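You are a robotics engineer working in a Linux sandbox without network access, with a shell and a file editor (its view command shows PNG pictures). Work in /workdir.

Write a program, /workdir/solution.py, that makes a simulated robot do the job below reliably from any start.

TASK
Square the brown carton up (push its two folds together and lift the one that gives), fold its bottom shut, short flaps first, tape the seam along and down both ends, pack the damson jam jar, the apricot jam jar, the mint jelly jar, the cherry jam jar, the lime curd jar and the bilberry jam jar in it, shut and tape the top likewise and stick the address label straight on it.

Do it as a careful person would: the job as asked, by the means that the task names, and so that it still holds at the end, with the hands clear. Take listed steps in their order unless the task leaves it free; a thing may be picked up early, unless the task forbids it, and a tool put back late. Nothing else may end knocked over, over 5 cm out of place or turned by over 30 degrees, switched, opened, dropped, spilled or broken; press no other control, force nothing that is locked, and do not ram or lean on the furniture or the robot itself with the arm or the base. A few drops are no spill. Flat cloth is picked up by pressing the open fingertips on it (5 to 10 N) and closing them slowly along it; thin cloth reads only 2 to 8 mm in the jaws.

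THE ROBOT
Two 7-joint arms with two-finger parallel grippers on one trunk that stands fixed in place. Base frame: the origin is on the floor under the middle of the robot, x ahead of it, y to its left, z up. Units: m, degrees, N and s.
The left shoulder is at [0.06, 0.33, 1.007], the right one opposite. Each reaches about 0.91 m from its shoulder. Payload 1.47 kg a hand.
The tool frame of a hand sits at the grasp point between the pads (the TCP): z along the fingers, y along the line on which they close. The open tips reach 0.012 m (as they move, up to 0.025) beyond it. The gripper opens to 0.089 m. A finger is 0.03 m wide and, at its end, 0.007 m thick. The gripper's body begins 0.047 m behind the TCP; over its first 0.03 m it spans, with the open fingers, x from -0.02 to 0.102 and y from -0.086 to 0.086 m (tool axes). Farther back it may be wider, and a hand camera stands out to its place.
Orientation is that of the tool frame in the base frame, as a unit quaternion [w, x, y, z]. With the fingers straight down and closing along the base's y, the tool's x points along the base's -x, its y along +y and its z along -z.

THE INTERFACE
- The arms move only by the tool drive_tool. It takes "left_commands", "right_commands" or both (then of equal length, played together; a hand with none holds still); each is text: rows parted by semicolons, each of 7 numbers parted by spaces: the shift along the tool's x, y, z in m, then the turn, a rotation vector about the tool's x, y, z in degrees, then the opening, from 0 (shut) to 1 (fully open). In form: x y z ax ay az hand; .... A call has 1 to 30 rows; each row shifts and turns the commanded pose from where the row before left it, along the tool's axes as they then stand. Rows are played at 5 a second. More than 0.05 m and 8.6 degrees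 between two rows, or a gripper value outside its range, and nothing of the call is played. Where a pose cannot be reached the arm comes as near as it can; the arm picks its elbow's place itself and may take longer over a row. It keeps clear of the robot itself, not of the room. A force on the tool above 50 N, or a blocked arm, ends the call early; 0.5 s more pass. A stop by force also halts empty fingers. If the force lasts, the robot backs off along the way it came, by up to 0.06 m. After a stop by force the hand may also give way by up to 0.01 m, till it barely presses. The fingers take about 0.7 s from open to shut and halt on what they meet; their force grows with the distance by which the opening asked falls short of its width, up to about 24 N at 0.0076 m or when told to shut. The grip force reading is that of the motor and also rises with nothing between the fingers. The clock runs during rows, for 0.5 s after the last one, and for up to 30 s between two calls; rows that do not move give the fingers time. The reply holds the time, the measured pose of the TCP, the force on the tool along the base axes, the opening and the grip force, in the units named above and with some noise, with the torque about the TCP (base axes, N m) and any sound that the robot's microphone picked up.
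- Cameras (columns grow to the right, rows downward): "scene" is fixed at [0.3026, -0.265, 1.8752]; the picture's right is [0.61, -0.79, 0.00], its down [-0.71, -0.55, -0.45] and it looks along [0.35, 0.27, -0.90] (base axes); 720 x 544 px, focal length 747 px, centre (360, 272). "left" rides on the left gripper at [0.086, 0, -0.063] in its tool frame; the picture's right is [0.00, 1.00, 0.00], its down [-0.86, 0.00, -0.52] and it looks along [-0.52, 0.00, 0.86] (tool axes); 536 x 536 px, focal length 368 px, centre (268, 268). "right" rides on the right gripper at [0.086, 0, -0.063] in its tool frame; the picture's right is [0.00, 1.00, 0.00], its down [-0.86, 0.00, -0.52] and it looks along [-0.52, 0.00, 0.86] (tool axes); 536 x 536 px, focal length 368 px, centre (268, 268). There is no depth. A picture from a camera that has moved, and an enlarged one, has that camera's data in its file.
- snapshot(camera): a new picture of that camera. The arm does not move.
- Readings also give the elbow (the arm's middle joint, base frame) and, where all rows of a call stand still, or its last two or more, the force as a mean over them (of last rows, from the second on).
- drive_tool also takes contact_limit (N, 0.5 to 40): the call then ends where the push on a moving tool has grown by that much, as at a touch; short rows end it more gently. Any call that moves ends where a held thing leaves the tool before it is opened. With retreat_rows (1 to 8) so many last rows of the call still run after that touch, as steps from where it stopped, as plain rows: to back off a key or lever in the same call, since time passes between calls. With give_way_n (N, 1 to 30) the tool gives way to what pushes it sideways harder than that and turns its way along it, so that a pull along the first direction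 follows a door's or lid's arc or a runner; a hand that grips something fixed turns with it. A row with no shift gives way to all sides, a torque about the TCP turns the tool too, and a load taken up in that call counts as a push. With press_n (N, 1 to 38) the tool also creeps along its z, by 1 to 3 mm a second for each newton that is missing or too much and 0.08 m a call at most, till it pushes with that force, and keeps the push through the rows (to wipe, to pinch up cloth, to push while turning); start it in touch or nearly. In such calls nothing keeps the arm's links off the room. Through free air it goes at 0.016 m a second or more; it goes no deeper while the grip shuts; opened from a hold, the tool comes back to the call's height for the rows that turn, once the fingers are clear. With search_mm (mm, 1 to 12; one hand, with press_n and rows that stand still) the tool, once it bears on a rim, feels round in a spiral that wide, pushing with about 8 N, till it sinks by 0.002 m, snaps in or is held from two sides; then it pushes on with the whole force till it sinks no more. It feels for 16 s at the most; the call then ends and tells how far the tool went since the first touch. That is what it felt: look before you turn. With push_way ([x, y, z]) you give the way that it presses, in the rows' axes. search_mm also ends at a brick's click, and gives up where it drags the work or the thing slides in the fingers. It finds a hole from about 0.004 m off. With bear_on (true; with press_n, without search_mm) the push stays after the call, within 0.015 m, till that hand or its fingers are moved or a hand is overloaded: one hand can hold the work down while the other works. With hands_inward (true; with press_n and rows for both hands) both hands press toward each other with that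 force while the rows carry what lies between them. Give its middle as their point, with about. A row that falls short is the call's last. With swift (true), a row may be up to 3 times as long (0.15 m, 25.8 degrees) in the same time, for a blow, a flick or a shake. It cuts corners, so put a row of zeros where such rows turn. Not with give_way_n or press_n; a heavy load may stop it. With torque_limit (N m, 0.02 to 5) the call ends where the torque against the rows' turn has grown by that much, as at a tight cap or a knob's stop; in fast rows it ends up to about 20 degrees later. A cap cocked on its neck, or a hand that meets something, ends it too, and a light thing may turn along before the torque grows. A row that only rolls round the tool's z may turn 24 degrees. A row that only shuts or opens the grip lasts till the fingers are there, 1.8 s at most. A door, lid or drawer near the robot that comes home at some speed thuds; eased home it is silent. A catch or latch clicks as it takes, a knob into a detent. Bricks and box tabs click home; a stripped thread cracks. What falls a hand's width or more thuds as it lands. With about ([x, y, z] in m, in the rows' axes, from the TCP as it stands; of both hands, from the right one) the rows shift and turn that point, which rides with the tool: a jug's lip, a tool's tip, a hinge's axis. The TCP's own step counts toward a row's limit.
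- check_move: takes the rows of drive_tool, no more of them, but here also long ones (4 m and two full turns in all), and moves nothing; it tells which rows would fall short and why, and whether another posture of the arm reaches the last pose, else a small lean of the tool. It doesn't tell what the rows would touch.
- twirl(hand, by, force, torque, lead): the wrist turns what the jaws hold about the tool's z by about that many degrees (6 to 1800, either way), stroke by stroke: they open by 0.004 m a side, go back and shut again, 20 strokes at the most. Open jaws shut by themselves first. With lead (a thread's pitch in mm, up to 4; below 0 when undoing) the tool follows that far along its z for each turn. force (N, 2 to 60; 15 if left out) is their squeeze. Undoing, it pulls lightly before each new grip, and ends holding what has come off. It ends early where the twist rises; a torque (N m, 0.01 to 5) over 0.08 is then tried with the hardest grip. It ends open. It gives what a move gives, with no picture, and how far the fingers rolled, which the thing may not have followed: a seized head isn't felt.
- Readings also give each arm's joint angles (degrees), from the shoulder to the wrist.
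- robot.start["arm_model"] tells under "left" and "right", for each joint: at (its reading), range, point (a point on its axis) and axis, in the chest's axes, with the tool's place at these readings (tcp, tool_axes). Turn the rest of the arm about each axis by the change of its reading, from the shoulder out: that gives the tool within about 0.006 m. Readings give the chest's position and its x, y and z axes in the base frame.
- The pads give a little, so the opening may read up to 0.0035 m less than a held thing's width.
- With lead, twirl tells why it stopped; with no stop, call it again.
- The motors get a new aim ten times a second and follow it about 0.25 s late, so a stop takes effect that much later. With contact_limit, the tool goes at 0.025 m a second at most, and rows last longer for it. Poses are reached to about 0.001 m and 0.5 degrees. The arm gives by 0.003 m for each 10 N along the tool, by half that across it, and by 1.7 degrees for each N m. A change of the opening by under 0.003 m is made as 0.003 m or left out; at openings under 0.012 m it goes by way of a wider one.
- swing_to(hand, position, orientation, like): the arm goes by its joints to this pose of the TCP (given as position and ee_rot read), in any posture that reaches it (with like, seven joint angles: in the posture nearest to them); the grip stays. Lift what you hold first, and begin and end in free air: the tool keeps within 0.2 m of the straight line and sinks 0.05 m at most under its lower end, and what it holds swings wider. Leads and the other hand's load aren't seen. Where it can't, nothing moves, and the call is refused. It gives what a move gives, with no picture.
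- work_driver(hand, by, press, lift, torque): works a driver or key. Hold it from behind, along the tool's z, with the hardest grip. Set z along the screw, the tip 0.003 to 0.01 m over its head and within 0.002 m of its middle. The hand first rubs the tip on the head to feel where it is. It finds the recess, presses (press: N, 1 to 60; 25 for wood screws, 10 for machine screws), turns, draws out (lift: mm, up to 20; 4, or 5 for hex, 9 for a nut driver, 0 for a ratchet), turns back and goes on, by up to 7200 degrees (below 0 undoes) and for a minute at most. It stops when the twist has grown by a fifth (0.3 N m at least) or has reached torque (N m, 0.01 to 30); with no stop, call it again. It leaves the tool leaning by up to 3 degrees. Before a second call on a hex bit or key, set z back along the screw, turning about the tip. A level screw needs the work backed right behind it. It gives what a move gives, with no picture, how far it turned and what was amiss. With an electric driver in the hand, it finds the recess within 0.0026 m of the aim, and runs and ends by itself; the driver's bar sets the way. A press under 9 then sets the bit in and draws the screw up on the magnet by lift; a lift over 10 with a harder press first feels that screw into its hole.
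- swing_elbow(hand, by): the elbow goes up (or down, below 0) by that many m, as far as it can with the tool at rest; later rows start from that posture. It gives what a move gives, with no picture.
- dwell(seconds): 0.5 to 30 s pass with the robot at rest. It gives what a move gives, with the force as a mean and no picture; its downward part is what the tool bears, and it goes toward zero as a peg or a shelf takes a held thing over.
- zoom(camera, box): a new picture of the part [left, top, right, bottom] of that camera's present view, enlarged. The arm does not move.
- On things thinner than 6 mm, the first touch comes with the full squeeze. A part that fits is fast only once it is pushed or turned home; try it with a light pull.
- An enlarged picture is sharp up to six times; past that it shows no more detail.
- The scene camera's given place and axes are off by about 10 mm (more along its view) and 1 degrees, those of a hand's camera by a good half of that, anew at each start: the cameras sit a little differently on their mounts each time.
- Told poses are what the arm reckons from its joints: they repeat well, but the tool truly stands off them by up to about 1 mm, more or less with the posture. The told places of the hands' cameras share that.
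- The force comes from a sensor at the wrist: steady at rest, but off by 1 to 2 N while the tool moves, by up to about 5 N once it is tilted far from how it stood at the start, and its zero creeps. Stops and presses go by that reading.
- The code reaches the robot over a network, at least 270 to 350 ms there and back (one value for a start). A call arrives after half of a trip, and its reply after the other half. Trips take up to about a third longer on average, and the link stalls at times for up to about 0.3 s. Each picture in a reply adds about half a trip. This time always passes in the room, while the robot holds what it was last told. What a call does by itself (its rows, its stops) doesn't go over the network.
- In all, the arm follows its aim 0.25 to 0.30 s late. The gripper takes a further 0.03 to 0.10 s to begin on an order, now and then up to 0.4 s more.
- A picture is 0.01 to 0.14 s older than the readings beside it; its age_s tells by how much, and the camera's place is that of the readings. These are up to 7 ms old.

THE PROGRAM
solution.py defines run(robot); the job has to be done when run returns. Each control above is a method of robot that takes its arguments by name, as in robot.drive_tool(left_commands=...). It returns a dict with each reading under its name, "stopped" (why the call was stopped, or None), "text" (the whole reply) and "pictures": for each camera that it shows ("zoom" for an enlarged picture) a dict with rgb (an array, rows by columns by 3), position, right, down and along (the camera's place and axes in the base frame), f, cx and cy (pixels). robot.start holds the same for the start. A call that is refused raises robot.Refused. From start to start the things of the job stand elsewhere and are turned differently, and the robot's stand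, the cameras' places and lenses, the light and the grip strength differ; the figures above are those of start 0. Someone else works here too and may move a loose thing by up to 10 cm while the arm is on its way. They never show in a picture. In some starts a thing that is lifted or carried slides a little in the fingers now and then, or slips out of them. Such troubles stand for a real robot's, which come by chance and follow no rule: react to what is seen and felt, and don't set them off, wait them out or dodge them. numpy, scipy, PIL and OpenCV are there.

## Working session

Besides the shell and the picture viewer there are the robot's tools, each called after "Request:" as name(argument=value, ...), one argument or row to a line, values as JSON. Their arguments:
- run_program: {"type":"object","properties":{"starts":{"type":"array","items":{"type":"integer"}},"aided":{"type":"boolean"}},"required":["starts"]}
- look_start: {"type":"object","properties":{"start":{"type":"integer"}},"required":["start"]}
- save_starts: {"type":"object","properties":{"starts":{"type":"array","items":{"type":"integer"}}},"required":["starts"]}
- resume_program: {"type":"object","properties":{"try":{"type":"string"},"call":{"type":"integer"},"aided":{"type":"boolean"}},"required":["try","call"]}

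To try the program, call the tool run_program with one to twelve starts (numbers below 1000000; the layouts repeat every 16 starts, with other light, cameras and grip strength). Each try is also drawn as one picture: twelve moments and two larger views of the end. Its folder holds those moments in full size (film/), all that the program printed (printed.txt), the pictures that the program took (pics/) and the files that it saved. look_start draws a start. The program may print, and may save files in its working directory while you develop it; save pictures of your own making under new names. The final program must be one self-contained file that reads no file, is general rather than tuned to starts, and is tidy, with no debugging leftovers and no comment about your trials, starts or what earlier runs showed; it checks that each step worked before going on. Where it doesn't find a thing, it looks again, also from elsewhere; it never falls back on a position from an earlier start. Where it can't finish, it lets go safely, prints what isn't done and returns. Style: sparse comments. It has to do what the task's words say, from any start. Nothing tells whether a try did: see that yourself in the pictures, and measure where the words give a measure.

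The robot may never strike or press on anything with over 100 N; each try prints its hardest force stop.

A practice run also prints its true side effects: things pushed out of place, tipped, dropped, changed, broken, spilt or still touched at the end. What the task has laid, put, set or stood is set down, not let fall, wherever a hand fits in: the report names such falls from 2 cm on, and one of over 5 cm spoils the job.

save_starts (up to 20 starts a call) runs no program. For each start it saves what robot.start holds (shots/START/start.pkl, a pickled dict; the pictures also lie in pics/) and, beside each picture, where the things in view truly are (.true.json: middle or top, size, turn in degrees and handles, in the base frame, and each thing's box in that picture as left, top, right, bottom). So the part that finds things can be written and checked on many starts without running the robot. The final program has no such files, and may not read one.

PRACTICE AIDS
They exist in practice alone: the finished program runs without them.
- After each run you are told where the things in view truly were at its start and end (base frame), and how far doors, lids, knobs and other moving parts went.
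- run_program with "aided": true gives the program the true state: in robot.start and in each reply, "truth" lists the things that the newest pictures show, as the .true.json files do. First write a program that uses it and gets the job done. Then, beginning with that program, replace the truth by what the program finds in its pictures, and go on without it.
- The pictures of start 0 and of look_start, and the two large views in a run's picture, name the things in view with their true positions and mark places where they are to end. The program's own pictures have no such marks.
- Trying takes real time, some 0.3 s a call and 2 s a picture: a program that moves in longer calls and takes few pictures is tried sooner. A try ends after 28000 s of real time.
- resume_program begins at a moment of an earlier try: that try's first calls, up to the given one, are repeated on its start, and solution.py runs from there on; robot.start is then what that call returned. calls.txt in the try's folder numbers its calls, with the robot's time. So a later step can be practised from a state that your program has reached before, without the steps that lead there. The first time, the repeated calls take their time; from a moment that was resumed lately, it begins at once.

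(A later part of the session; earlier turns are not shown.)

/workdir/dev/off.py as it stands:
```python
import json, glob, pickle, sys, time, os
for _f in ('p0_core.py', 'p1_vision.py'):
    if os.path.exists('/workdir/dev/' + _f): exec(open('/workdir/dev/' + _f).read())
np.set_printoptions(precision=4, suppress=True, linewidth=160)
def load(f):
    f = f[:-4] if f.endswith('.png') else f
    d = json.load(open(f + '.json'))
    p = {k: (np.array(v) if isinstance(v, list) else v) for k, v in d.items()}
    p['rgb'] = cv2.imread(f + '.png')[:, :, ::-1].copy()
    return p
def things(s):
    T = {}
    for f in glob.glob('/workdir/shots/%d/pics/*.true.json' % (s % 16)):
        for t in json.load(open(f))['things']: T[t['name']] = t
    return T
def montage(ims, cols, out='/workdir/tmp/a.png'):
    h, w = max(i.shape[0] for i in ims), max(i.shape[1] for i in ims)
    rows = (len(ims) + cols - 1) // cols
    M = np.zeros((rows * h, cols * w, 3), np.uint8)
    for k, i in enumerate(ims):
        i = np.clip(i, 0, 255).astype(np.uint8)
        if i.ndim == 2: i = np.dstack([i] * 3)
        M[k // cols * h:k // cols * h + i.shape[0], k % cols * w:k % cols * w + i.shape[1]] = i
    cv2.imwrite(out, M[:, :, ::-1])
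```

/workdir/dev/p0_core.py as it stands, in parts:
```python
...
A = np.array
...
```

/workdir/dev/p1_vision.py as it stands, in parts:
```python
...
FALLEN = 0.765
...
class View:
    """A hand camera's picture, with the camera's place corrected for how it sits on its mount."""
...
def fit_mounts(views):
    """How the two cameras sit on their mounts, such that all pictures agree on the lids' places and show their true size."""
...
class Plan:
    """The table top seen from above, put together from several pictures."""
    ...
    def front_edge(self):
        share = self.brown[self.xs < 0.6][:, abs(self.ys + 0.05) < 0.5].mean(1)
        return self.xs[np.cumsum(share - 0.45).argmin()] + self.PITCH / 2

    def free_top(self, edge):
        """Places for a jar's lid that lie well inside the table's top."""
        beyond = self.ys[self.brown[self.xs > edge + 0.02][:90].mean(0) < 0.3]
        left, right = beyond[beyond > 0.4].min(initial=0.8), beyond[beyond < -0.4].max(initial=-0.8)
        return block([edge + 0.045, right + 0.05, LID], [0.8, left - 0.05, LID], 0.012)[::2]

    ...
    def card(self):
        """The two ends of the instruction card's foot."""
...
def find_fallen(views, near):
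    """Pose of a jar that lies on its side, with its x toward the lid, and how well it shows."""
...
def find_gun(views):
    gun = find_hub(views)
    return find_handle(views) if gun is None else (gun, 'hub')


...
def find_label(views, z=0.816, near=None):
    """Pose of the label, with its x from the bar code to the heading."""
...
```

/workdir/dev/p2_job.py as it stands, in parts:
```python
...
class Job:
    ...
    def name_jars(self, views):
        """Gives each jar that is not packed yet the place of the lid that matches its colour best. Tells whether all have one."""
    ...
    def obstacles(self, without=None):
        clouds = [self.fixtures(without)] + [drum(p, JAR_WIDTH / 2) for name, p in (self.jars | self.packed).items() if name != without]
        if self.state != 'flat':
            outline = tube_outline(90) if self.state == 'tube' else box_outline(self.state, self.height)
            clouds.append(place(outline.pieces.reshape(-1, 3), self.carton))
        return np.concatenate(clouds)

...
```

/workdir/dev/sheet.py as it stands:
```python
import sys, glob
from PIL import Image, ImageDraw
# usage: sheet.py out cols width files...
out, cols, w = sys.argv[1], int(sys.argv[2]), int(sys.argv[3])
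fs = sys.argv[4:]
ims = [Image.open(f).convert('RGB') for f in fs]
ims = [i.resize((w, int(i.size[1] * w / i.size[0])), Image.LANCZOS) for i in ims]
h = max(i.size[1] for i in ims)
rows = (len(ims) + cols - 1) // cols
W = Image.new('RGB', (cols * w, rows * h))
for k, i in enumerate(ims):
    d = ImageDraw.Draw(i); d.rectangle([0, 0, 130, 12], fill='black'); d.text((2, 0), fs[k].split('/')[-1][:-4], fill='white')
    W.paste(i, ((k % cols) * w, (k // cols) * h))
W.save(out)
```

```bash
cd /workdir/dev; cat p1_vision.py
```

```text
JARS = {'damson jam': 262, 'apricot jam': 33, 'mint jelly': 145, 'cherry jam': 357, 'lime curd': 54, 'bilberry jam': 214}
LID = 0.805
LID_RADIUS = 0.0221
FALLEN = 0.765
HUB, HUB_RADIUS = A([-0.1055, 0.058, 0.798]), 0.0365
HANDLE = A([-0.24, 0.032, 0.78])
# The carton is measured from the middle of its walls, with x along the seam.
LONG, WIDE, HIGH = 0.123, 0.089, 0.0525


def ring(count):
    angles = np.arange(count) * 360 / count
    return np.column_stack([cos(angles), sin(angles), np.zeros(count)])


def blur(image, sigma):
    return cv2.GaussianBlur(image, (0, 0), sigma)


def sample(image, uv):
    """Interpolated values of an image at (column, row) places."""
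    flat = np.float32(uv).reshape(-1, 2)
    size = len(flat)
    grid = np.resize(flat, (-(-size // 1000), 1000, 2))
    values = cv2.remap(image, grid, None, cv2.INTER_LINEAR, borderMode=cv2.BORDER_REPLICATE)
    return values.reshape(-1, *image.shape[2:])[:size].reshape(*uv.shape[:-1], *image.shape[2:])


def tones(rgb):
    """Lightness, redness and yellowness, as logarithms so that the light's strength drops out."""
    r, g, b = np.moveaxis(np.log(rgb + 8), -1, 0)
    return np.stack([(r + g + b) / 3, r - g, g - b], -1)


def peaks(score, least, apart):
    rows, columns = np.nonzero((score >= ndimage.maximum_filter(score, apart)) & (score > least))
    return sorted(zip(rows, columns), key=lambda at: -score[at])


class View:
    """A hand camera's picture, with the camera's place corrected for how it sits on its mount."""

    def __init__(self, picture, hand, gap, mount):
        self.hand = hand
        self.rgb = np.float32(picture['rgb'])
        self.smoothed = {}
        self.told = A(picture['position']), np.column_stack([picture[k] for k in ('right', 'down', 'along')])
        self.f, self.centre = picture['f'], A([picture['cx'], picture['cy']])
        self.remount(mount)
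        self.open = self.clear_of_fingers(gap)

    def remount(self, mount):
        self.eye = self.told[0] + self.told[1] @ mount[:3]
        self.axes = self.told[1] @ Rotation.from_rotvec(mount[3:]).as_matrix()

    def clear_of_fingers(self, gap):
        mask = np.ones(self.rgb.shape[:2], np.float32)
        axes = np.column_stack([Y, np.cross(GAZE, Y), GAZE])
        for s in (-1, 1):
            corners = A([[x, s * (gap / 2 + y), z] for x in (-0.016, 0.016)
                         for y, z in ((0, tip(gap / STROKE)), (0.008, tip(gap / STROKE)), (0.03, -0.04), (-0.01, -0.05))])
            seen = (corners - CAMERA) @ axes
            cv2.fillConvexPoly(mask, cv2.convexHull(np.int32(self.centre + self.f * seen[:, :2] / seen[:, 2:])), 0)
        mask = cv2.erode(mask, np.ones((45, 45)))
        mask[:2] = mask[-2:] = mask[:, :2] = mask[:, -2:] = 0
        return mask

    def project(self, points):
        seen = (points - self.eye) @ self.axes
        return self.centre + self.f * seen[..., :2] / np.maximum(seen[..., 2:], 1e-3)

    def on_plane(self, uv, z):
        ray = self.axes @ np.r_[(uv - self.centre) / self.f, 1]
        return self.eye + ray * (z - self.eye[2]) / ray[2]

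    def colours(self, points):
        return sample(self.rgb, self.project(points))

    def tones(self, sigma):
        if sigma not in self.smoothed:
            self.smoothed[sigma] = blur(tones(self.rgb), sigma)
        return self.smoothed[sigma]

    def shows(self, points):
        return sample(self.open, self.project(points)) > 0.99

    def overhead(self, z, pitch, reach=0.42):
        """The picture laid on a level plane: places, colours and where they are valid."""
        steps = np.arange(-reach, reach, pitch)
        x, y = np.meshgrid(self.eye[0] + steps, self.eye[1] + steps, indexing='ij')
        places = np.dstack([x, y, np.full_like(x, z)])
        return places, self.colours(places), self.shows(places)


def disc_contrast(image, inner, outer):
    """How far an image falls off outward, on all but a few sides, around each pixel."""
    at = lambda shift: np.roll(image, tuple(-np.round(shift[:2]).astype(int)), (0, 1))
    falls = np.sort([at(inner * d) - at(outer * d) for d in ring(16)], 0)
    return falls[2:8].mean(0)


def fit_circle(view, centre, radius, channel, slack=0.005):
    """Middle and radius of a level disc that is brighter in channel than what lies round it, and the share of its rim found."""
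    spokes = ring(48)
    radii = radius + np.arange(-slack, slack, 0.00025)
    for _ in range(2):
        profile = channel(view.colours(centre + spokes[:, None] * radii[:, None]))
        fall = -ndimage.gaussian_filter(profile, (0.7, 3), order=(0, 1), mode=('wrap', 'nearest'))
        found = radii[fall.argmax(1)] - radius
        miss = lambda q: spokes[:, :2] @ q[:2] + q[2] - found
        fit = least_squares(miss, np.zeros(3), loss='cauchy', f_scale=0.0005)
        centre = centre + np.r_[fit.x[:2], 0]
    return centre, radius + fit.x[2], np.mean(abs(fit.fun) < 0.0012) * (abs(fit.x[2]) < 0.003)


def gingham(view, centre):
    """How strongly a disc is chequered, the colour that its dark checks take away, and how white it is."""
    steps = np.arange(-16, 16) * 0.001
    offsets = np.dstack([*np.meshgrid(steps, steps), np.zeros((32, 32))])
    patch = view.colours(centre + offsets)
    grey = patch.sum(2)
    window = np.outer(np.hanning(32), np.hanning(32))
    power = abs(np.fft.fft2((grey - grey.mean()) * window, (128, 128))) ** 2
    waves = np.hypot(*np.meshgrid(*[np.fft.fftfreq(128)] * 2))
    crossed = np.minimum(power, np.roll(np.rot90(power), 1, 0))
    checks = crossed[(waves > 1 / 10) & (waves < 1 / 7)].max() / power.sum() * 100
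    low, high = np.quantile(grey, [0.3, 0.7])
    light, dark = patch[grey >= high].mean(0), patch[grey <= low].mean(0)
    return checks, 1 - dark / light, np.median(patch.min(2))


def mismatch(name, hues):
    """How far the hues seen on a lid lie from that of the named jar."""
    return np.median([abs(wrap(hue - JARS[name])) for hue in hues if hue is not None] or [25])


def fit_lid(view, centre):
    return fit_circle(view, centre, LID_RADIUS, lambda rgb: rgb[..., 2] + 0.5 * rgb[..., 1])


def find_lids(view, z=LID):
    """Middles and hues of the jar lids that a picture shows. A lid in glare has no hue."""
    pitch = 0.002
    places, rgb, valid = view.overhead(z, pitch)
    blue = blur(rgb[..., 2], 1.1)
    score = disc_contrast(blue, 0.018 / pitch, 0.028 / pitch) / (blur(blue, 4) + 20) * ndimage.minimum_filter(valid, 27)
    lids = []
    for at in peaks(score, 0.05, 15)[:12]:
        centre, _, rim = fit_lid(view, places[at])
        checks, tint, white = gingham(view, centre)
        chequered = checks > 0.22 and tint.max() > 0.04
        if (chequered and rim > 0.45 or white > 235 and rim > 0.7) and all(norm(centre - other) > 0.03 for other, _ in lids):
            lids.append((centre, 360 * colorsys.rgb_to_hsv(*1 - tint)[0] if chequered else None))
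    return lids


def gather(sightings, within):
    """Groups sightings, each of which begins with a place, by that place."""
    groups = []
    for sighting in sightings:
        near = [g for g in groups if norm(np.mean([s[0] for s in g], 0) - sighting[0]) < within]
        if near:
            near[0].append(sighting)
        else:
            groups.append([sighting])
    return groups


def fit_mounts(views):
    """How the two cameras sit on their mounts, such that all pictures agree on the lids' places and show their true size."""
    sightings = [(c, view, view.project(c), view.project(c + fit_lid(view, c)[1] * X)) for view in views for c, _ in find_lids(view)]
    groups = gather(sightings, 0.035)
    leeway = np.tile([0.004, 0.004, 0.008, 0.008, 0.008, 0.008], 2)

    def miss(q):
        for view in views:
            view.remount(q[:6] if view.hand == 'left' else q[6:])
        places = [A([view.on_plane(uv, LID) for _, view, uv, _ in group]) for group in groups]
        sizes = [(norm(view.on_plane(rim, LID) - view.on_plane(uv, LID)) - LID_RADIUS) / (0.005 * norm(view.eye - c) ** 2)
                 for c, view, uv, rim in sightings]
        return np.concatenate([(p - p.mean(0)).ravel() / 0.0005 for p in places] + [sizes, 0.6 * q / leeway])

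    q = least_squares(miss, np.zeros(12), x_scale=leeway, loss='soft_l1').x
    q = least_squares(miss, q, x_scale=leeway, loss='cauchy', f_scale=2).x
    return {'left': q[:6], 'right': q[6:]}


def place(points, poses):
    """Points of a thing's own frame, for each of its poses (x, y, yaw)."""
    x, y, yaw = np.moveaxis(A(poses, float)[..., None, :], -1, 0)
    a, b, z = np.moveaxis(A(points, float), -1, 0)
    c, s = cos(yaw), sin(yaw)
    return np.stack(np.broadcast_arrays(x + c * a - s * b, y + s * a + c * b, z), -1)


def sides(corners):
    return list(zip(corners, np.roll(corners, -1, 0)))


def rectangle(x0, x1, y0, y1, z):
    return A([[x0, y0, z], [x1, y0, z], [x1, y1, z], [x0, y1, z]])


class Outline:
    """A thing's edges, in short pieces. A step tells how the tones change from an edge's right to its left."""

    def __init__(self, edges, step=None, panels=(), piece=0.04):
        pieces = []
        for a, b in edges:
            count = max(1, round(norm(b - a) / piece))
            along = (np.arange(4 * count) + 0.5) / (4 * count)
            pieces.append((a + along[:, None] * (b - a)).reshape(count, 4, 3))
        self.pieces = np.concatenate(pieces)
        self.step, self.panels = step, panels

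    def unhidden(self, view, pose):
        points = place(self.pieces.reshape(-1, 3), pose)
        seen = view.shows(points)
        for panel in self.panels:
            corner, a, _, b = place(panel, pose)
            normal = unit(np.cross(a - corner, b - corner))
            depth = (points - corner) @ normal
            share = depth / (depth - (view.eye - corner) @ normal + 1e-9)
            hit = points + share[:, None] * (view.eye - points) - corner
            inside = [abs(hit @ side / (side @ side) - 0.5) < 0.5 - 0.003 / norm(side) for side in (a - corner, b - corner)]
            seen &= ~((abs(depth) > 0.005) & (share > 0) & (share < 1) & inside[0] & inside[1])
        return self.pieces[seen.reshape(-1, 4).all(1)]

    def strengths(self, view, pieces, poses, sigma):
        uv = view.project(place(pieces.reshape(-1, 3), poses)).reshape(len(poses), -1, 4, 2)
        run = uv[:, :, 3:] - uv[:, :, :1]
        left = run[..., ::-1] * [1, -1] / (norm(run, axis=-1, keepdims=True) + 1e-6) * 1.2 * sigma
        change = (sample(view.tones(sigma), uv + left) - sample(view.tones(sigma), uv - left)).mean(2)
        size = norm(change * [1, 2, 2], axis=-1) if self.step is None else change @ self.step
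        return size / (abs(size) + 0.15)

    def fit(self, views, pose, slack, turn):
        """The best pose within slack and turn of the given one, and how well the edges show there."""
        pose, span = A(pose, float), A([slack, slack, turn])
        radius = norm(self.pieces[..., :2], axis=-1).max()
        for sigma in (4, 2, 1, 1):
            pitch = A([1, 1, np.degrees(1 / radius)]) * min(0.0013 * sigma, span[0] / 3)
            grids = [np.arange(-n, n + 1) * p for n, p in zip(np.ceil(span / pitch), pitch)]
            poses = pose + np.stack(np.meshgrid(*grids), -1).reshape(-1, 3)
            seen = [(view, self.unhidden(view, pose)) for view in views]
            seen = [(view, pieces) for view, pieces in seen if len(pieces)]
            count = sum(len(pieces) for _, pieces in seen)
            if count < len(self.pieces) / 5:
                return pose, 0.0
            score = np.concatenate([sum(self.strengths(view, pieces, batch, sigma).sum(1) for view, pieces in seen)
                                    for batch in np.array_split(poses, 1 + len(poses) // 2000)]) / count
            pose, span = poses[score.argmax()], 1.2 * pitch
        return pose, score.max()


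class Plan:
    """The table top seen from above, put together from several pictures."""
    PITCH = 0.004

    def __init__(self, views, z=TABLE):
        self.xs, self.ys = np.arange(0.2, 1.05, self.PITCH), np.arange(-0.8, 0.8, self.PITCH)
        x, y = np.meshgrid(self.xs, self.ys, indexing='ij')
        self.places = np.dstack([x, y, np.full_like(x, z)])
        layers = np.ma.masked_array([sample(view.tones(1), view.project(self.places)) for view in views],
                                    [np.dstack([~view.shows(self.places)] * 3) for view in views])
        self.tones = np.float32(np.ma.median(layers, 0).filled(0))
        self.light, self.red, self.yellow = np.moveaxis(self.tones, -1, 0)
        self.brown = (self.yellow > 0.16) & (self.yellow > self.red - 0.12)

    def at(self, image, points):
        return sample(np.float32(image), (points[..., 1::-1] - [self.ys[0], self.xs[0]]) / self.PITCH)

    def front_edge(self):
        share = self.brown[self.xs < 0.6][:, abs(self.ys + 0.05) < 0.5].mean(1)
        return self.xs[np.cumsum(share - 0.45).argmin()] + self.PITCH / 2

    def free_top(self, edge):
        """Places for a jar's lid that lie well inside the table's top."""
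        beyond = self.ys[self.brown[self.xs > edge + 0.02][:90].mean(0) < 0.3]
        left, right = beyond[beyond > 0.4].min(initial=0.8), beyond[beyond < -0.4].max(initial=-0.8)
        return block([edge + 0.045, right + 0.05, LID], [0.8, left - 0.05, LID], 0.012)[::2]

    def blots(self):
        """Places where something of a jar's size differs in colour from its surroundings, the clearest first."""
        chroma = np.uint8(np.clip(128 + 100 * self.tones * [0, 1, 1], 0, 255))
        odd = np.minimum(norm(np.float32(chroma) - cv2.medianBlur(chroma, 33), axis=-1), 50)
        return [self.places[at] for at in peaks(blur(odd, 3.5), 15, 13)]

    def card(self):
        """The two ends of the instruction card's foot."""
        white = (abs(self.yellow) < 0.16) & (abs(self.red) < 0.16) & (self.light > np.median(self.light[self.brown]) - 0.3)
        white &= self.places[..., 0] > self.front_edge() + 0.2
        white = ndimage.binary_opening(ndimage.binary_closing(white, iterations=2), iterations=2)
        parts, count = ndimage.label(white)
        if not count:
            return None
        part = parts == 1 + np.bincount(parts.ravel())[1:].argmax()
        columns = np.nonzero(part.any(0))[0]
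        foot = self.places[part.argmax(0)[columns], columns, :2]
        if len(foot) < 50:
            return None
        lines = [(a, unit(b - a)) for a, b in zip(foot[::2], foot[30::2])]
        on_line = max((abs((foot - a) @ [d[1], -d[0]]) < 0.007 for a, d in lines), key=np.sum)
        line, ends = np.polyfit(foot[on_line, 1], foot[on_line, 0], 1), foot[on_line][[0, -1], 1]
        return np.column_stack([np.polyval(line, ends), ends, [TABLE] * 2])


def find_fallen(views, near):
    """Pose of a jar that lies on its side, with its x toward the lid, and how well it shows."""
    point = lambda x, radius, angle: A([x, radius * sin(angle), FALLEN + radius * cos(angle)])
    edges = [(point(-0.03, 0.025, s * 84), point(0.016, 0.025, s * 84)) for s in (-1, 1)]
    for x in (-0.0325, 0.022, 0.0325):
        edges += [(point(x, 0.023, angle), point(x, 0.023, angle + 35)) for angle in range(-70, 70, 35)]
    outline = Outline(edges, piece=0.012)
    return max((outline.fit(views, [*near[:2], yaw], 0.02, 45) for yaw in range(-180, 180, 90)), key=lambda f: f[1])


def flat_outline():
    half = [(0.133, 0.035), (0.133, 0.202), (0.05, 0.202), (0.05, 0.206)]
    half = [(0.05, -0.206), (0.05, -0.202), (0.137, -0.202), (0.137, 0.035)] + half
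    corners = A([(x, y, TABLE + 0.007) for x, y in half + [(-x, y) for x, y in half[::-1]]])
    edges = [(a, b) for a, b in sides(corners) if norm(b - a) > 0.01]
    return Outline(edges, A([0, -0.5, -1.5]))


def find_flat(views):
    """Pose of the flat carton; its x runs from the bottom flaps to the top flaps."""
    plan = Plan(views)
    inner, outer = (Outline(sides(rectangle(-0.137 - m, 0.137 + m, -0.205 - m, 0.205 + m, 0)), piece=1).pieces.reshape(-1, 3) for m in (-0.01, 0.01))
    poses = np.stack(np.meshgrid(np.arange(0.44, 0.8, 0.008), np.arange(-0.3, 0.25, 0.008), np.arange(-45, 46, 3)), -1).reshape(-1, 3)
    within, without = place(inner, poses), place(outer, poses)
    contrast = np.clip(abs(plan.at(plan.yellow, without) - plan.at(plan.yellow, within)), 0, 0.12) * plan.at(plan.brown, within)
    score = contrast.mean(1) - plan.at(plan.yellow, within).std(1)
    return flat_outline().fit(views, poses[score.argmax()], 0.012, 4)


def tube_outline(angle):
    """The opened carton lying on a long wall, with its x along the tube and its end walls at angle."""
    shift, top = 0.085 * cos(angle), TABLE + 0.004 + 0.17 * sin(angle)
    low, high = rectangle(-0.135, 0.135, shift - 0.123, shift + 0.123, TABLE), rectangle(-0.136, 0.136, -shift - 0.122, -shift + 0.122, top)
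    walls = [A([low[k], low[k + 1], high[k + 1], high[k]]) for k in (0, 2)]
    return Outline(sides(low) + sides(high) + list(zip(low, high)), panels=walls + [high])


def box_outline(state, height):
    """The standing carton, with its upper flaps open, spread, folded or shut."""
    low, rim = (rectangle(-LONG, LONG, -WIDE, WIDE, z) for z in (TABLE, height + 0.051))
    panels = [A([*foot, *head[::-1]]) for foot, head in zip(sides(low), sides(rim))]
    edges = sides(low) + list(zip(low, rim))
    angles = {'open': (0, 0), 'spread': (-33, 0), 'folded': (48, 90), 'shut': (90, 90)}[state]
    for k, (a, b) in enumerate(sides(rim)):
        angle, along = angles[k % 2], unit(b - a)
        out = (0.083 if k % 2 else 0.086) * (rot(along, -angle) @ Z)
        flap = A([a + 0.003 * along, b - 0.003 * along, b - 0.003 * along + out, a + 0.003 * along + out])
        panels.append(flap)
        edges += [(a, b)] * bool(angle) + sides(flap)[1:] * (angle < 90)
    return Outline(edges, panels=panels)


def find_tube(views, near):
    """Pose of the squared carton, which still lies, and how well it shows."""
    pose, _ = tube_outline(80).fit(views, near, 0.12, 15)
    return max((tube_outline(angle).fit(views, pose, 0.025, 4) for angle in range(68, 100, 4)), key=lambda f: f[1])


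def taped_share(views, pose, top):
    """The share of the seam that is more orange than the flaps beside it."""
    line = lambda v: place([[u, v, top] for u in np.linspace(-0.11, 0.11, 23)], pose)
    taped = False
    for view in views:
        orange = [sample(view.tones(1), view.project(line(v))) @ [0, 1, 1] for v in (-0.008, 0.008, -0.05, 0.05)]
        taped |= np.minimum(*orange[:2]) - np.maximum(*orange[2:]) > 0.12
    return taped.mean()


def find_hub(views):
    """Pose of the tape gun that lies hub up: its roller's place, and the way from its handle to there."""
    redness = lambda rgb: tones(rgb) @ np.float32([0, 1, -1])
    hubs = []
    for view in views:
        places, rgb, valid = view.overhead(HUB[2], 0.003)
        score = disc_contrast(blur(redness(rgb), 1), 9, 14) * ndimage.minimum_filter(valid, 25)
        for at in peaks(score, 0.4, 15)[:1]:
            centre, _, rim = fit_circle(view, places[at], HUB_RADIUS, redness)
            if rim > 0.6:
                hubs.append((centre, view))
    if not hubs:
        return None
    group = max(gather(hubs, 0.02), key=len)
    hub = np.mean([centre for centre, _ in group], 0)
    yaws = np.arange(-180, 180, 0.25)
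    poses = np.column_stack([np.tile(hub[:2], (len(yaws), 1)), yaws])
    score = 0
    for _, view in group:
        lines = [place([[a, b - 0.027, 0.778] for a in np.linspace(-0.17, -0.08, 10)], poses) for b in (-0.006, 0.006, -0.019, 0.019)]
        red = [np.clip(redness(view.colours(line)), -0.1, 0.6) for line in lines]
        score += ((red[0] + red[1] - red[2] - red[3]) * view.shows(lines[0])).mean(1)
    yaw = yaws[ndimage.gaussian_filter1d(score, 6, mode='wrap').argmax()]
    return np.r_[place([-HUB], [*hub[:2], yaw])[0, :2], yaw]


def find_handle(views):
    """Pose that the tape gun's handle gives it, and which of its sides is up: 'hub', 'plate' or 'edge'."""
    plan = Plan(views, HANDLE[2])
    red = np.clip(plan.red - 2 * np.maximum(plan.yellow, 0), 0, 0.6) * (plan.light > np.median(plan.light[plan.brown]) - 1.2)
    grey = np.clip(0.35 - plan.red - plan.yellow, 0, 0.2) * (plan.light > 0)
    middles = plan.places[(ndimage.minimum_filter(red, 3) > 0.25) & (plan.ys < 0.15)]
    if not len(middles):
        return None, None
    poses = A([(x, y, yaw) for x, y, _ in middles for yaw in range(0, 360, 5)])
    line = lambda image, start, end: plan.at(image, place(np.linspace((*start, 0), (*end, 0), 8), poses))
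    mean = lambda *where: line(*where).mean(1)
    bar = np.sort(line(red, (-0.048, 0), (0.048, 0)))[:, :3].mean(1) - np.maximum(*(mean(red, (-0.048, b), (0.048, b)) for b in (-0.028, 0.028)))
    bar -= 0.5 * mean(red, (-0.072, -0.005), (-0.072, 0.005))
    ups = {'hub': 0.3 * mean(red, (0.11, 0.026), (0.16, 0.026)),
           'plate': np.minimum(mean(grey, (0.07, -0.005), (0.15, -0.005)), mean(red, (0.13, -0.047), (0.14, -0.06))),
           'edge': 0.08 * mean(np.clip(plan.yellow, 0, 1), (0.09, 0), (0.18, 0))}
    up = max(ups, key=lambda side: (bar + ups[side]).max())
    best = (bar + ups[up]).argmax()
    if bar[best] < 0.25:
        return None, None
    half = 0.015 if up == 'edge' else 0.011
    pose, _ = Outline(sides(rectangle(0.04, -0.0545, half, -half, HANDLE[2]))[:3], A([0, 1, -1]), piece=0.022).fit(views, poses[best], 0.012, 6)
    return np.r_[place([-HANDLE], pose)[0, :2], wrap(pose[2])], up


def find_gun(views):
    gun = find_hub(views)
    return find_handle(views) if gun is None else (gun, 'hub')


def hub_gauge(view, gun):
    """A function that tells from the hand's picture how far off its place the rim of the gripped gun's hub lies."""
    offsets = np.arange(-0.012, 0.012, 0.0002)
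    spokes = view.project(place(HUB + ring(48)[26:33, None] * (HUB_RADIUS + offsets[:, None]), gun))
    return lambda later: offsets[np.diff(sample(later.tones(8), spokes) @ [0, 1, -1]).argmin(1)]


def find_label(views, z=0.816, near=None):
    """Pose of the label, with its x from the bar code to the heading."""
    white = Outline(sides(rectangle(-0.057, 0.057, -0.038, 0.038, z)), A([0.5, -0.5, -0.5]))
    band = Outline(sides(rectangle(-0.024, -0.008, -0.033, 0.033, z)), A([0, 1, -0.5]))
    found = []
    for view in views:
        places, rgb, valid = view.overhead(z, 0.004)
        blue = np.log(rgb[..., 2] + 30)
        score = disc_contrast(blur(blue, 2), 6, 16) * ndimage.minimum_filter(valid, 15)
        for at in peaks(score, 0.15, 15)[:3] if near is None else [None]:
            pose, fit = white.fit([view], [*(places[at] if near is None else near)[:2], 0], 0.025, 90)
            ways = A([pose, pose + [0, 0, 180]])
            red = band.strengths(view, band.pieces, ways, 4).mean(1)
            found.append((fit + red.max(), ways[red.argmax()]))
    if not found:
        return None, 0
    score, pose = max(found, key=lambda f: f[0])
    pose, fit = white.fit(views, pose, 0.004, 3)
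    return np.r_[pose[:2], wrap(pose[2])], score
```

```bash
cd /workdir/runs/077_start141; cat printed.txt | head -30; python3 /workdir/dev/sheet.py /tmp/s141.png 4 400 pics/074_left.png pics/075_right.png pics/078_right.png pics/082_right.png pics/085_right.png pics/093_right.png pics/097_right.png pics/101_left.png pics/104_left.png pics/125_right.png pics/129_right.png pics/133_right.png; ls /workdir/dev; cat /workdir/dev/mkstate.py
```

```text
At 109 s: a thing slipped out of the right hand.
At 186 s: not all jars are to be seen.
At 248 s: not all jars are to be seen.
At 308 s: not all jars are to be seen.
At 374 s: not all jars are to be seen.
At 437 s: not all jars are to be seen.
At 502 s: not all jars are to be seen.
At 573 s: not all jars are to be seen.
Traceback (most recent call last):
  File "solution.py", line 1800, in run
    job.attempt(job.make_room)
    ~~~~~~~~~~~^^^^^^^^^^^^^^^
  File "solution.py", line 1766, in attempt
    raise Snag('it did not work out in %d attempts' % ROUNDS)
<run_path>.Snag: it did not work out in 8 attempts
b.sh
cal.py
cdata.py
dbg.py
e1.py
e2.py
fake.py
final_062.py
final_070.py
g1.py
g2.py
g3.py
gunpics.py
jl.py
kin.py
last.sh
layouts.py
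lg.sh
lib0.py
lib1.py
ly.py
ly2.py
ly3.py
ly4.py
mk.sh
mkstate.py
off.py
p0_core.py
p0_core.v10
p0_core.v3
p0_core.v4
p0_core.v5
p0_core.v6
p0_core.v7
p0_core.v8
p0_core.v9
p1_vision.py
p1_vision.v3
p1_vision.v4
p1_vision.v5
p1_vision.v6
p1_vision.v7
p1_vision.v8
p1_vision.v9
p2_job.py
p2_job.v1
p2_job.v10
p2_job.v2
p2_job.v3
p2_job.v4
p2_job.v5
p2_job.v6
p2_job.v7
p2_job.v8
p2_job.v9
p3_dev.py
p4_run.py
sheet.py
slides.py
st.py
t1.py
t2.py
t3.py
t4.py
t5.py
t6.py
t7.py
t8.py
t9.py
top.py
vis.py
x1.py
x10.py
x11.py
x12.py
x13.py
x14.py
x15.py
x2.py
x3.py
x4.py
x5.py
x6.py
x7.py
x8.py
x9.py
# mkstate.py rundir : prints Job state recomputed from the first pictures of a final-build run
import sys; sys.argv, d = sys.argv[:1], sys.argv[1]
exec(open('/workdir/dev/off.py').read()); exec(open('/workdir/dev/p2_job.py').read())
fs = [f for f in sorted(glob.glob(d + '/pics/*.png')) if '000_' not in f][:10]
views = [View(load(f), 'left' if 'left' in f else 'right', 0.0888, np.zeros(6)) for f in fs]
m = fit_mounts(views); views = views[:8]
plan = Plan(views); edge = plan.front_edge()
print('STATE = dict(mounts={"left": A(%s), "right": A(%s)}, gun=A(%s), label=A(%s), card=A(%s), work=A(%s), spots=block([%.3f, %.3f, LID], [0.8, %.3f, LID], 0.012)[::2])' % (
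    m['left'].round(5).tolist(), m['right'].round(5).tolist(), find_gun(views).round(4).tolist(), find_label(views)[0].round(4).tolist(), plan.card().round(4).tolist(),
    [float(np.clip(edge + 0.135, 0.555, 0.6)), 0.01, -15], edge + 0.045, plan.free_top(edge)[:, 1].min(), plan.free_top(edge)[:, 1].max()))
```

View /tmp/s141.png

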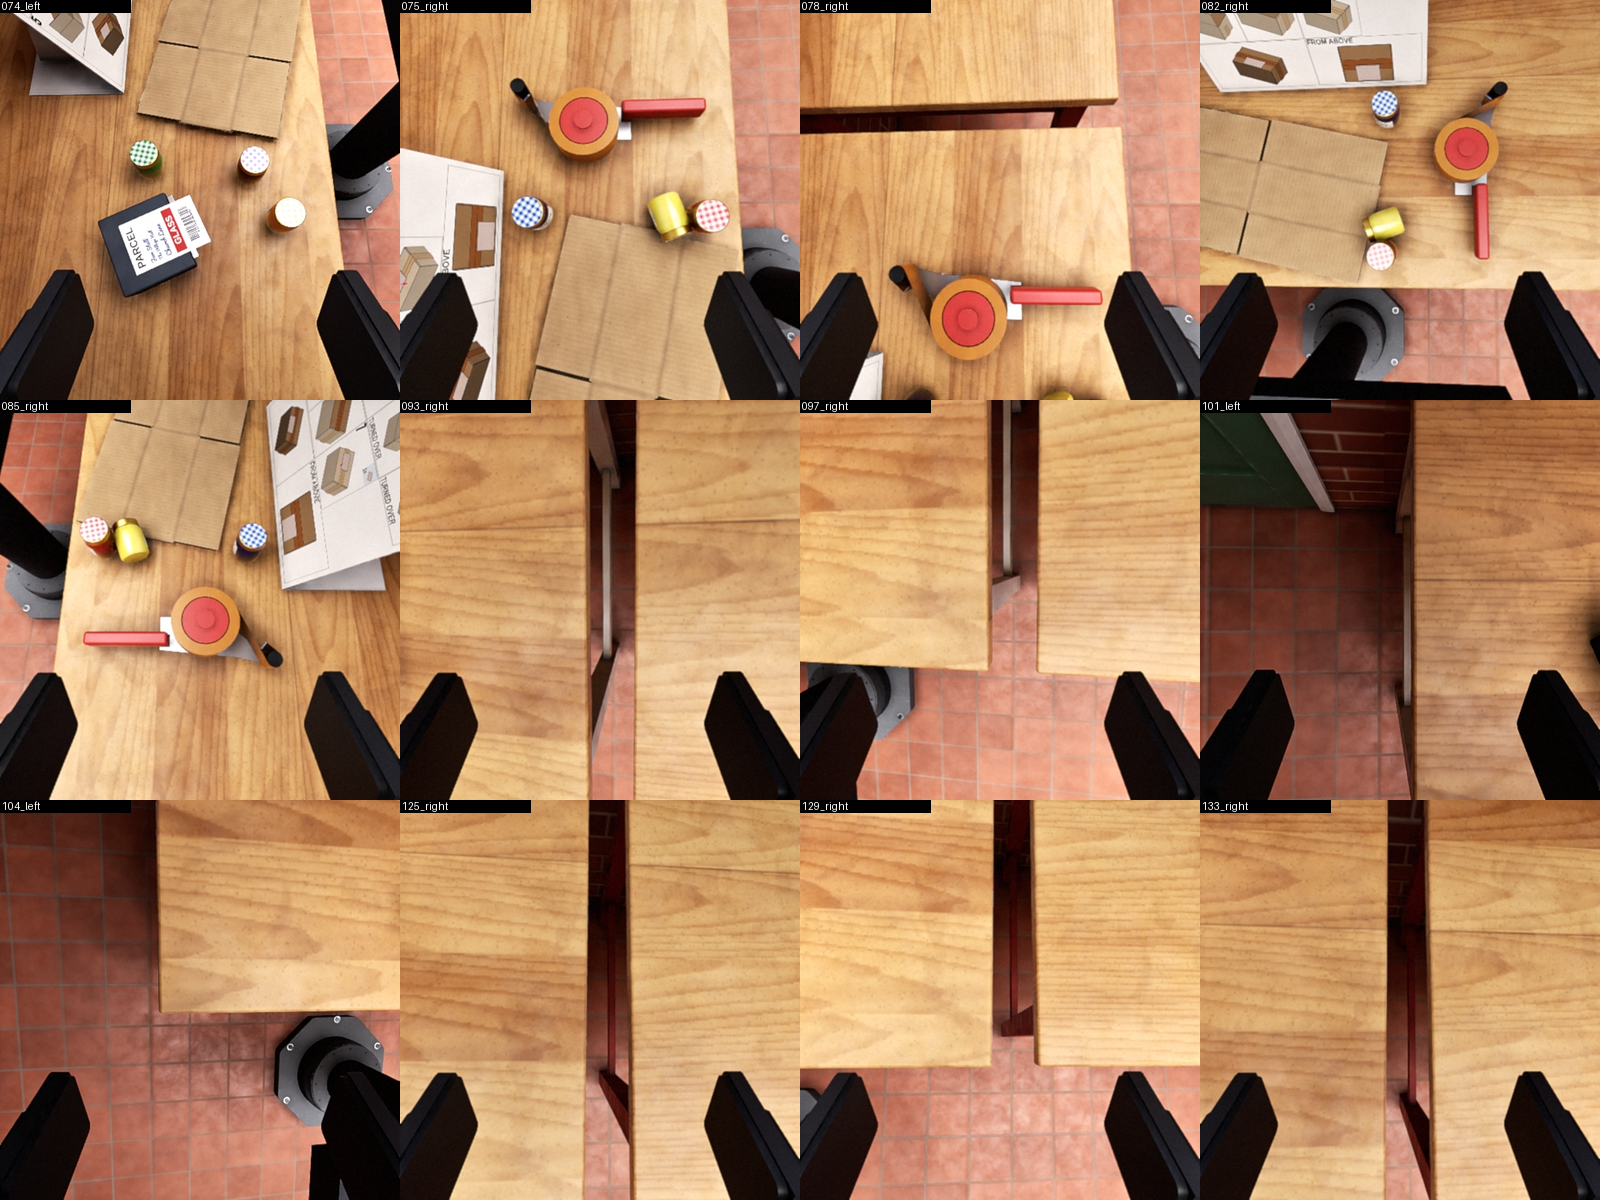

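```bash
cd /workdir/dev; cat off.py; cat fake.py | head -60; cat > h1.py <<'EOF'
import sys
exec(open('/workdir/dev/off.py').read()); exec(open('/workdir/dev/p2_job.py').read())
d='/workdir/runs/077_start141'
allf = [f for f in sorted(glob.glob(d + '/pics/*.png')) if '000_' not in f]
mk=lambda f,m=None: View(load(f), 'left' if 'left' in f else 'right', 0.0888, np.zeros(6) if m is None else m['left' if 'left' in f else 'right'])
views=[mk(f) for f in allf[:10]]
m=fit_mounts(views); views=views[:8]
plan=Plan(views); edge=plan.front_edge()
job=Job.__new__(Job); job.jars={}; job.packed={}; job.state='flat'; job.card=plan.card(); job.spots=plan.free_top(edge); job.gun=find_gun(views)[0]; job.label=find_label(views)[0]
vs=[mk(f,m) for f in allf if 74<=int(f.split('/')[-1][:3])<=85]
print(job.name_jars(vs), job.jars)
blots=A(Plan(vs,FALLEN+0.01).blots())
distance = lambda points: KDTree(points[:, :2]).query(blots[:, :2])[0]
for b,d1,d2 in zip(blots,distance(job.obstacles()),distance(job.spots)):
    if d2<0.06: print(b.round(3),round(d1,3),round(d2,3), [np.round(x,3) for x in find_fallen(vs,b)])
print(find_fallen(vs,A([0.484,-0.228,0])))
EOF
python3 h1.py
```

```text
import json, glob, pickle, sys, time, os
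for _f in ('p0_core.py', 'p1_vision.py'):
    if os.path.exists('/workdir/dev/' + _f): exec(open('/workdir/dev/' + _f).read())
np.set_printoptions(precision=4, suppress=True, linewidth=160)
def load(f):
    f = f[:-4] if f.endswith('.png') else f
    d = json.load(open(f + '.json'))
    p = {k: (np.array(v) if isinstance(v, list) else v) for k, v in d.items()}
    p['rgb'] = cv2.imread(f + '.png')[:, :, ::-1].copy()
    return p
def things(s):
    T = {}
    for f in glob.glob('/workdir/shots/%d/pics/*.true.json' % (s % 16)):
        for t in json.load(open(f))['things']: T[t['name']] = t
    return T
def montage(ims, cols, out='/workdir/tmp/a.png'):
    h, w = max(i.shape[0] for i in ims), max(i.shape[1] for i in ims)
    rows = (len(ims) + cols - 1) // cols
    M = np.zeros((rows * h, cols * w, 3), np.uint8)
    for k, i in enumerate(ims):
        i = np.clip(i, 0, 255).astype(np.uint8)
        if i.ndim == 2: i = np.dstack([i] * 3)
        M[k // cols * h:k // cols * h + i.shape[0], k % cols * w:k % cols * w + i.shape[1]] = i
    cv2.imwrite(out, M[:, :, ::-1])
import traceback, sys
for _f in ('p0_core.py', 'p1_vision.py', 'p2_job.py'):
    exec(compile(open('/workdir/dev/' + _f).read().replace('felt = (arms', 'felt = push #'), _f, 'exec'))
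print(hanging(-90)[:, 1])
class Fake:
    class Refused(Exception): pass
    def __init__(s):
        s.p = {h: (A([0.42, 0.33 * k, 1.12]), hanging(0), 1.0) for h, k in SIDE.items()}
        s.t = 0; s.start = s.reply(); s.worst = {}
    def reply(s):
        r = {'chest position': [0, 0, 1.007], 'text': 'heard: rip snap', 'stopped': None, 'clock': s.t}
        for h, (p, R, o) in s.p.items():
            x, y, z, w = Rotation.from_matrix(R).as_quat()
            r.update({h + '_position': p, h + '_ee_rot': [w, x, y, z], h + '_opening': o * STROKE, h + '_wrist_force': [0, 0, 0], h + '_joint angles': [0] * 7})
        return r
    def drive_tool(s, **kw):
        who = [f.name + ':' + str(f.lineno) for f in traceback.extract_stack()[:-1] if f.filename == 'p2_job.py'][:1]
        for h in SIDE:
            if h + '_commands' not in kw: continue
            p, R, o = s.p[h]; ds = []
            rows = kw[h + '_commands'].split(';')
            for row in rows:
                v = A(row.split(), float)
                assert norm(v[:3]) < 0.05 and norm(v[3:6]) < 8.6 and 0 <= v[6] <= 1, (who, v)
                p = p + R @ v[:3]; R = R @ Rotation.from_rotvec(v[3:6], degrees=True).as_matrix(); o = v[6]
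                ds.append(norm(p - WRIST * R[:, 2] - [0.06, 0.33 * SIDE[h], 1.007]))
            s.p[h] = p, R, o
            if max(ds) > 0.68 or min(ds) < 0.24: print('   ', who, h, '%.3f %.3f' % (min(ds), max(ds)))
        s.t += len(rows) / 5 + 0.9
        return s.reply()
Arms.grip = lambda self, h, w: self.move(h, opening=0.1, hold=4)
for x in (0.555, 0.6):
    print('x', x)
    job = Job(Fake())
    job.work = A([x, 0.01, WORK_YAW]); job.gun = A([0.77, -0.45, 0]); job.label = A([0.63, 0.385, 0])
    job.carton, job.height = A([x + 0.008, -0.09, 0]), LYING
    def find_carton(state, hands=SIDE):
        job.look_at_carton(hands)
        if state == 'folded' and job.height > 0.8: job.carton = job.carton + [0.008, 0.007, 5]
    job.find_carton = find_carton
    job.view = lambda h: None
    find_gun = lambda v: job.gun
    find_label = lambda v: (job.label, 2)
    job.arms.force = lambda h: np.zeros(3)
    for name in ('stand_up', 'spread_flaps', 'fold', 'tape', 'turn_over', 'spread_flaps', 'fold', 'tape', 'stick_label'):
        print(name, round(job.arms.robot.t))
        if name != 'tape' or len(sys.argv) > 1: getattr(job, name)()
    job.carton = job.work
    for u, v in SLOTS:
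        g = seat(job.carton, JAR_GRIP + 0.005)(A([u, v, 0]), hanging(-90 if v > 0 else 90))
        print((u, v), ['%.3f' % norm(job.arms.stretch(h, *g[:2])) for h in SIDE])
False {'damson jam': array([0.5149, 0.2797, 0.805 ]), 'apricot jam': array([0.4656, 0.3651, 0.805 ]), 'mint jelly': array([0.693 , 0.2678, 0.805 ]), 'cherry jam': array([ 0.433, -0.228,  0.805]), 'bilberry jam': array([ 0.6941, -0.2373,  0.805 ])}
[ 0.62  -0.376  0.775] 0.004 0.003 [array([  0.629,  -0.381, -97.437]), np.float64(0.47)]
[ 0.696 -0.684  0.775] 0.236 0.054 [array([ 0.715, -0.689, -1.611]), np.float64(0.717)]
[ 0.464 -0.684  0.775] 0.273 0.054 [array([   0.464,   -0.688, -180.744]), np.float64(0.65)]
[ 0.704 -0.236  0.775] 0.005 0.001 [array([ 0.705, -0.237, -7.995]), np.float64(0.62)]
[0.696 0.264 0.775] 0.004 0.004 [array([   0.692,    0.273, -208.882]), np.float64(0.577)]
[0.768 0.684 0.775] 0.204 0.058 [array([  0.769,   0.686, -11.9  ]), np.float64(0.529)]
[ 0.46  -0.228  0.775] 0.002 0.007 [array([  0.485,  -0.231, 107.23 ]), np.float64(0.782)]
[ 0.796 -0.22   0.775] 0.003 0.005 [array([ 0.772, -0.194, 90.   ]), np.float64(0.634)]
[ 0.796 -0.176  0.775] 0.004 0.004 [array([ 0.792, -0.173, 41.657]), np.float64(0.522)]
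[ 0.536 -0.4    0.775] 0.008 0.003 [array([   0.53 ,   -0.39 , -138.351]), np.float64(0.483)]
[0.716 0.476 0.775] 0.006 0.006 [array([   0.714,    0.472, -224.562]), np.float64(0.44)]
[0.752 0.4   0.775] 0.007 0.001 [array([   0.738,    0.391, -104.255]), np.float64(0.466)]
[ 0.764 -0.296  0.775] 0.002 0.001 [array([  0.771,  -0.283, -88.884]), np.float64(0.449)]
[0.516 0.276 0.775] 0.005 0.004 [array([ 0.515,  0.28 , 69.237]), np.float64(0.488)]
[0.62  0.432 0.775] 0.004 0.003 [array([   0.634,    0.445, -107.974]), np.float64(0.522)]
[ 0.788 -0.028  0.775] 0.004 0.004 [array([  0.777,   0.003, -49.582]), np.float64(0.565)]
[0.644 0.352 0.775] 0.007 0.002 [array([ 0.64 ,  0.371, 75.621]), np.float64(0.523)]
[0.764 0.108 0.775] 0.004 0.004 [array([ 0.771,  0.092, 87.149]), np.float64(0.378)]
[0.472 0.368 0.775] 0.003 0.008 [array([ 0.463,  0.37 , 65.023]), np.float64(0.506)]
[ 0.712 -0.432  0.775] 0.005 0.007 [array([  0.691,  -0.419, -28.27 ]), np.float64(0.531)]
[0.756 0.028 0.775] 0.006 0.004 [array([  0.775,   0.002, 127.311]), np.float64(0.521)]
[0.36  0.264 0.775] 0.122 0.047 [array([  0.354,   0.239, -92.293]), np.float64(0.464)]
[0.396 0.64  0.775] 0.259 0.018 [array([ 0.403,  0.632, 89.132]), np.float64(0.519)]
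[ 0.364 -0.096  0.775] 0.124 0.043 [array([   0.355,   -0.068, -106.238]), np.float64(0.411)]
[ 0.36  -0.204  0.775] 0.053 0.047 [array([ 0.358, -0.184, 76.737]), np.float64(0.463)]
(array([  0.4852,  -0.2308, 107.1678]), np.float64(0.7819975702373027))
```

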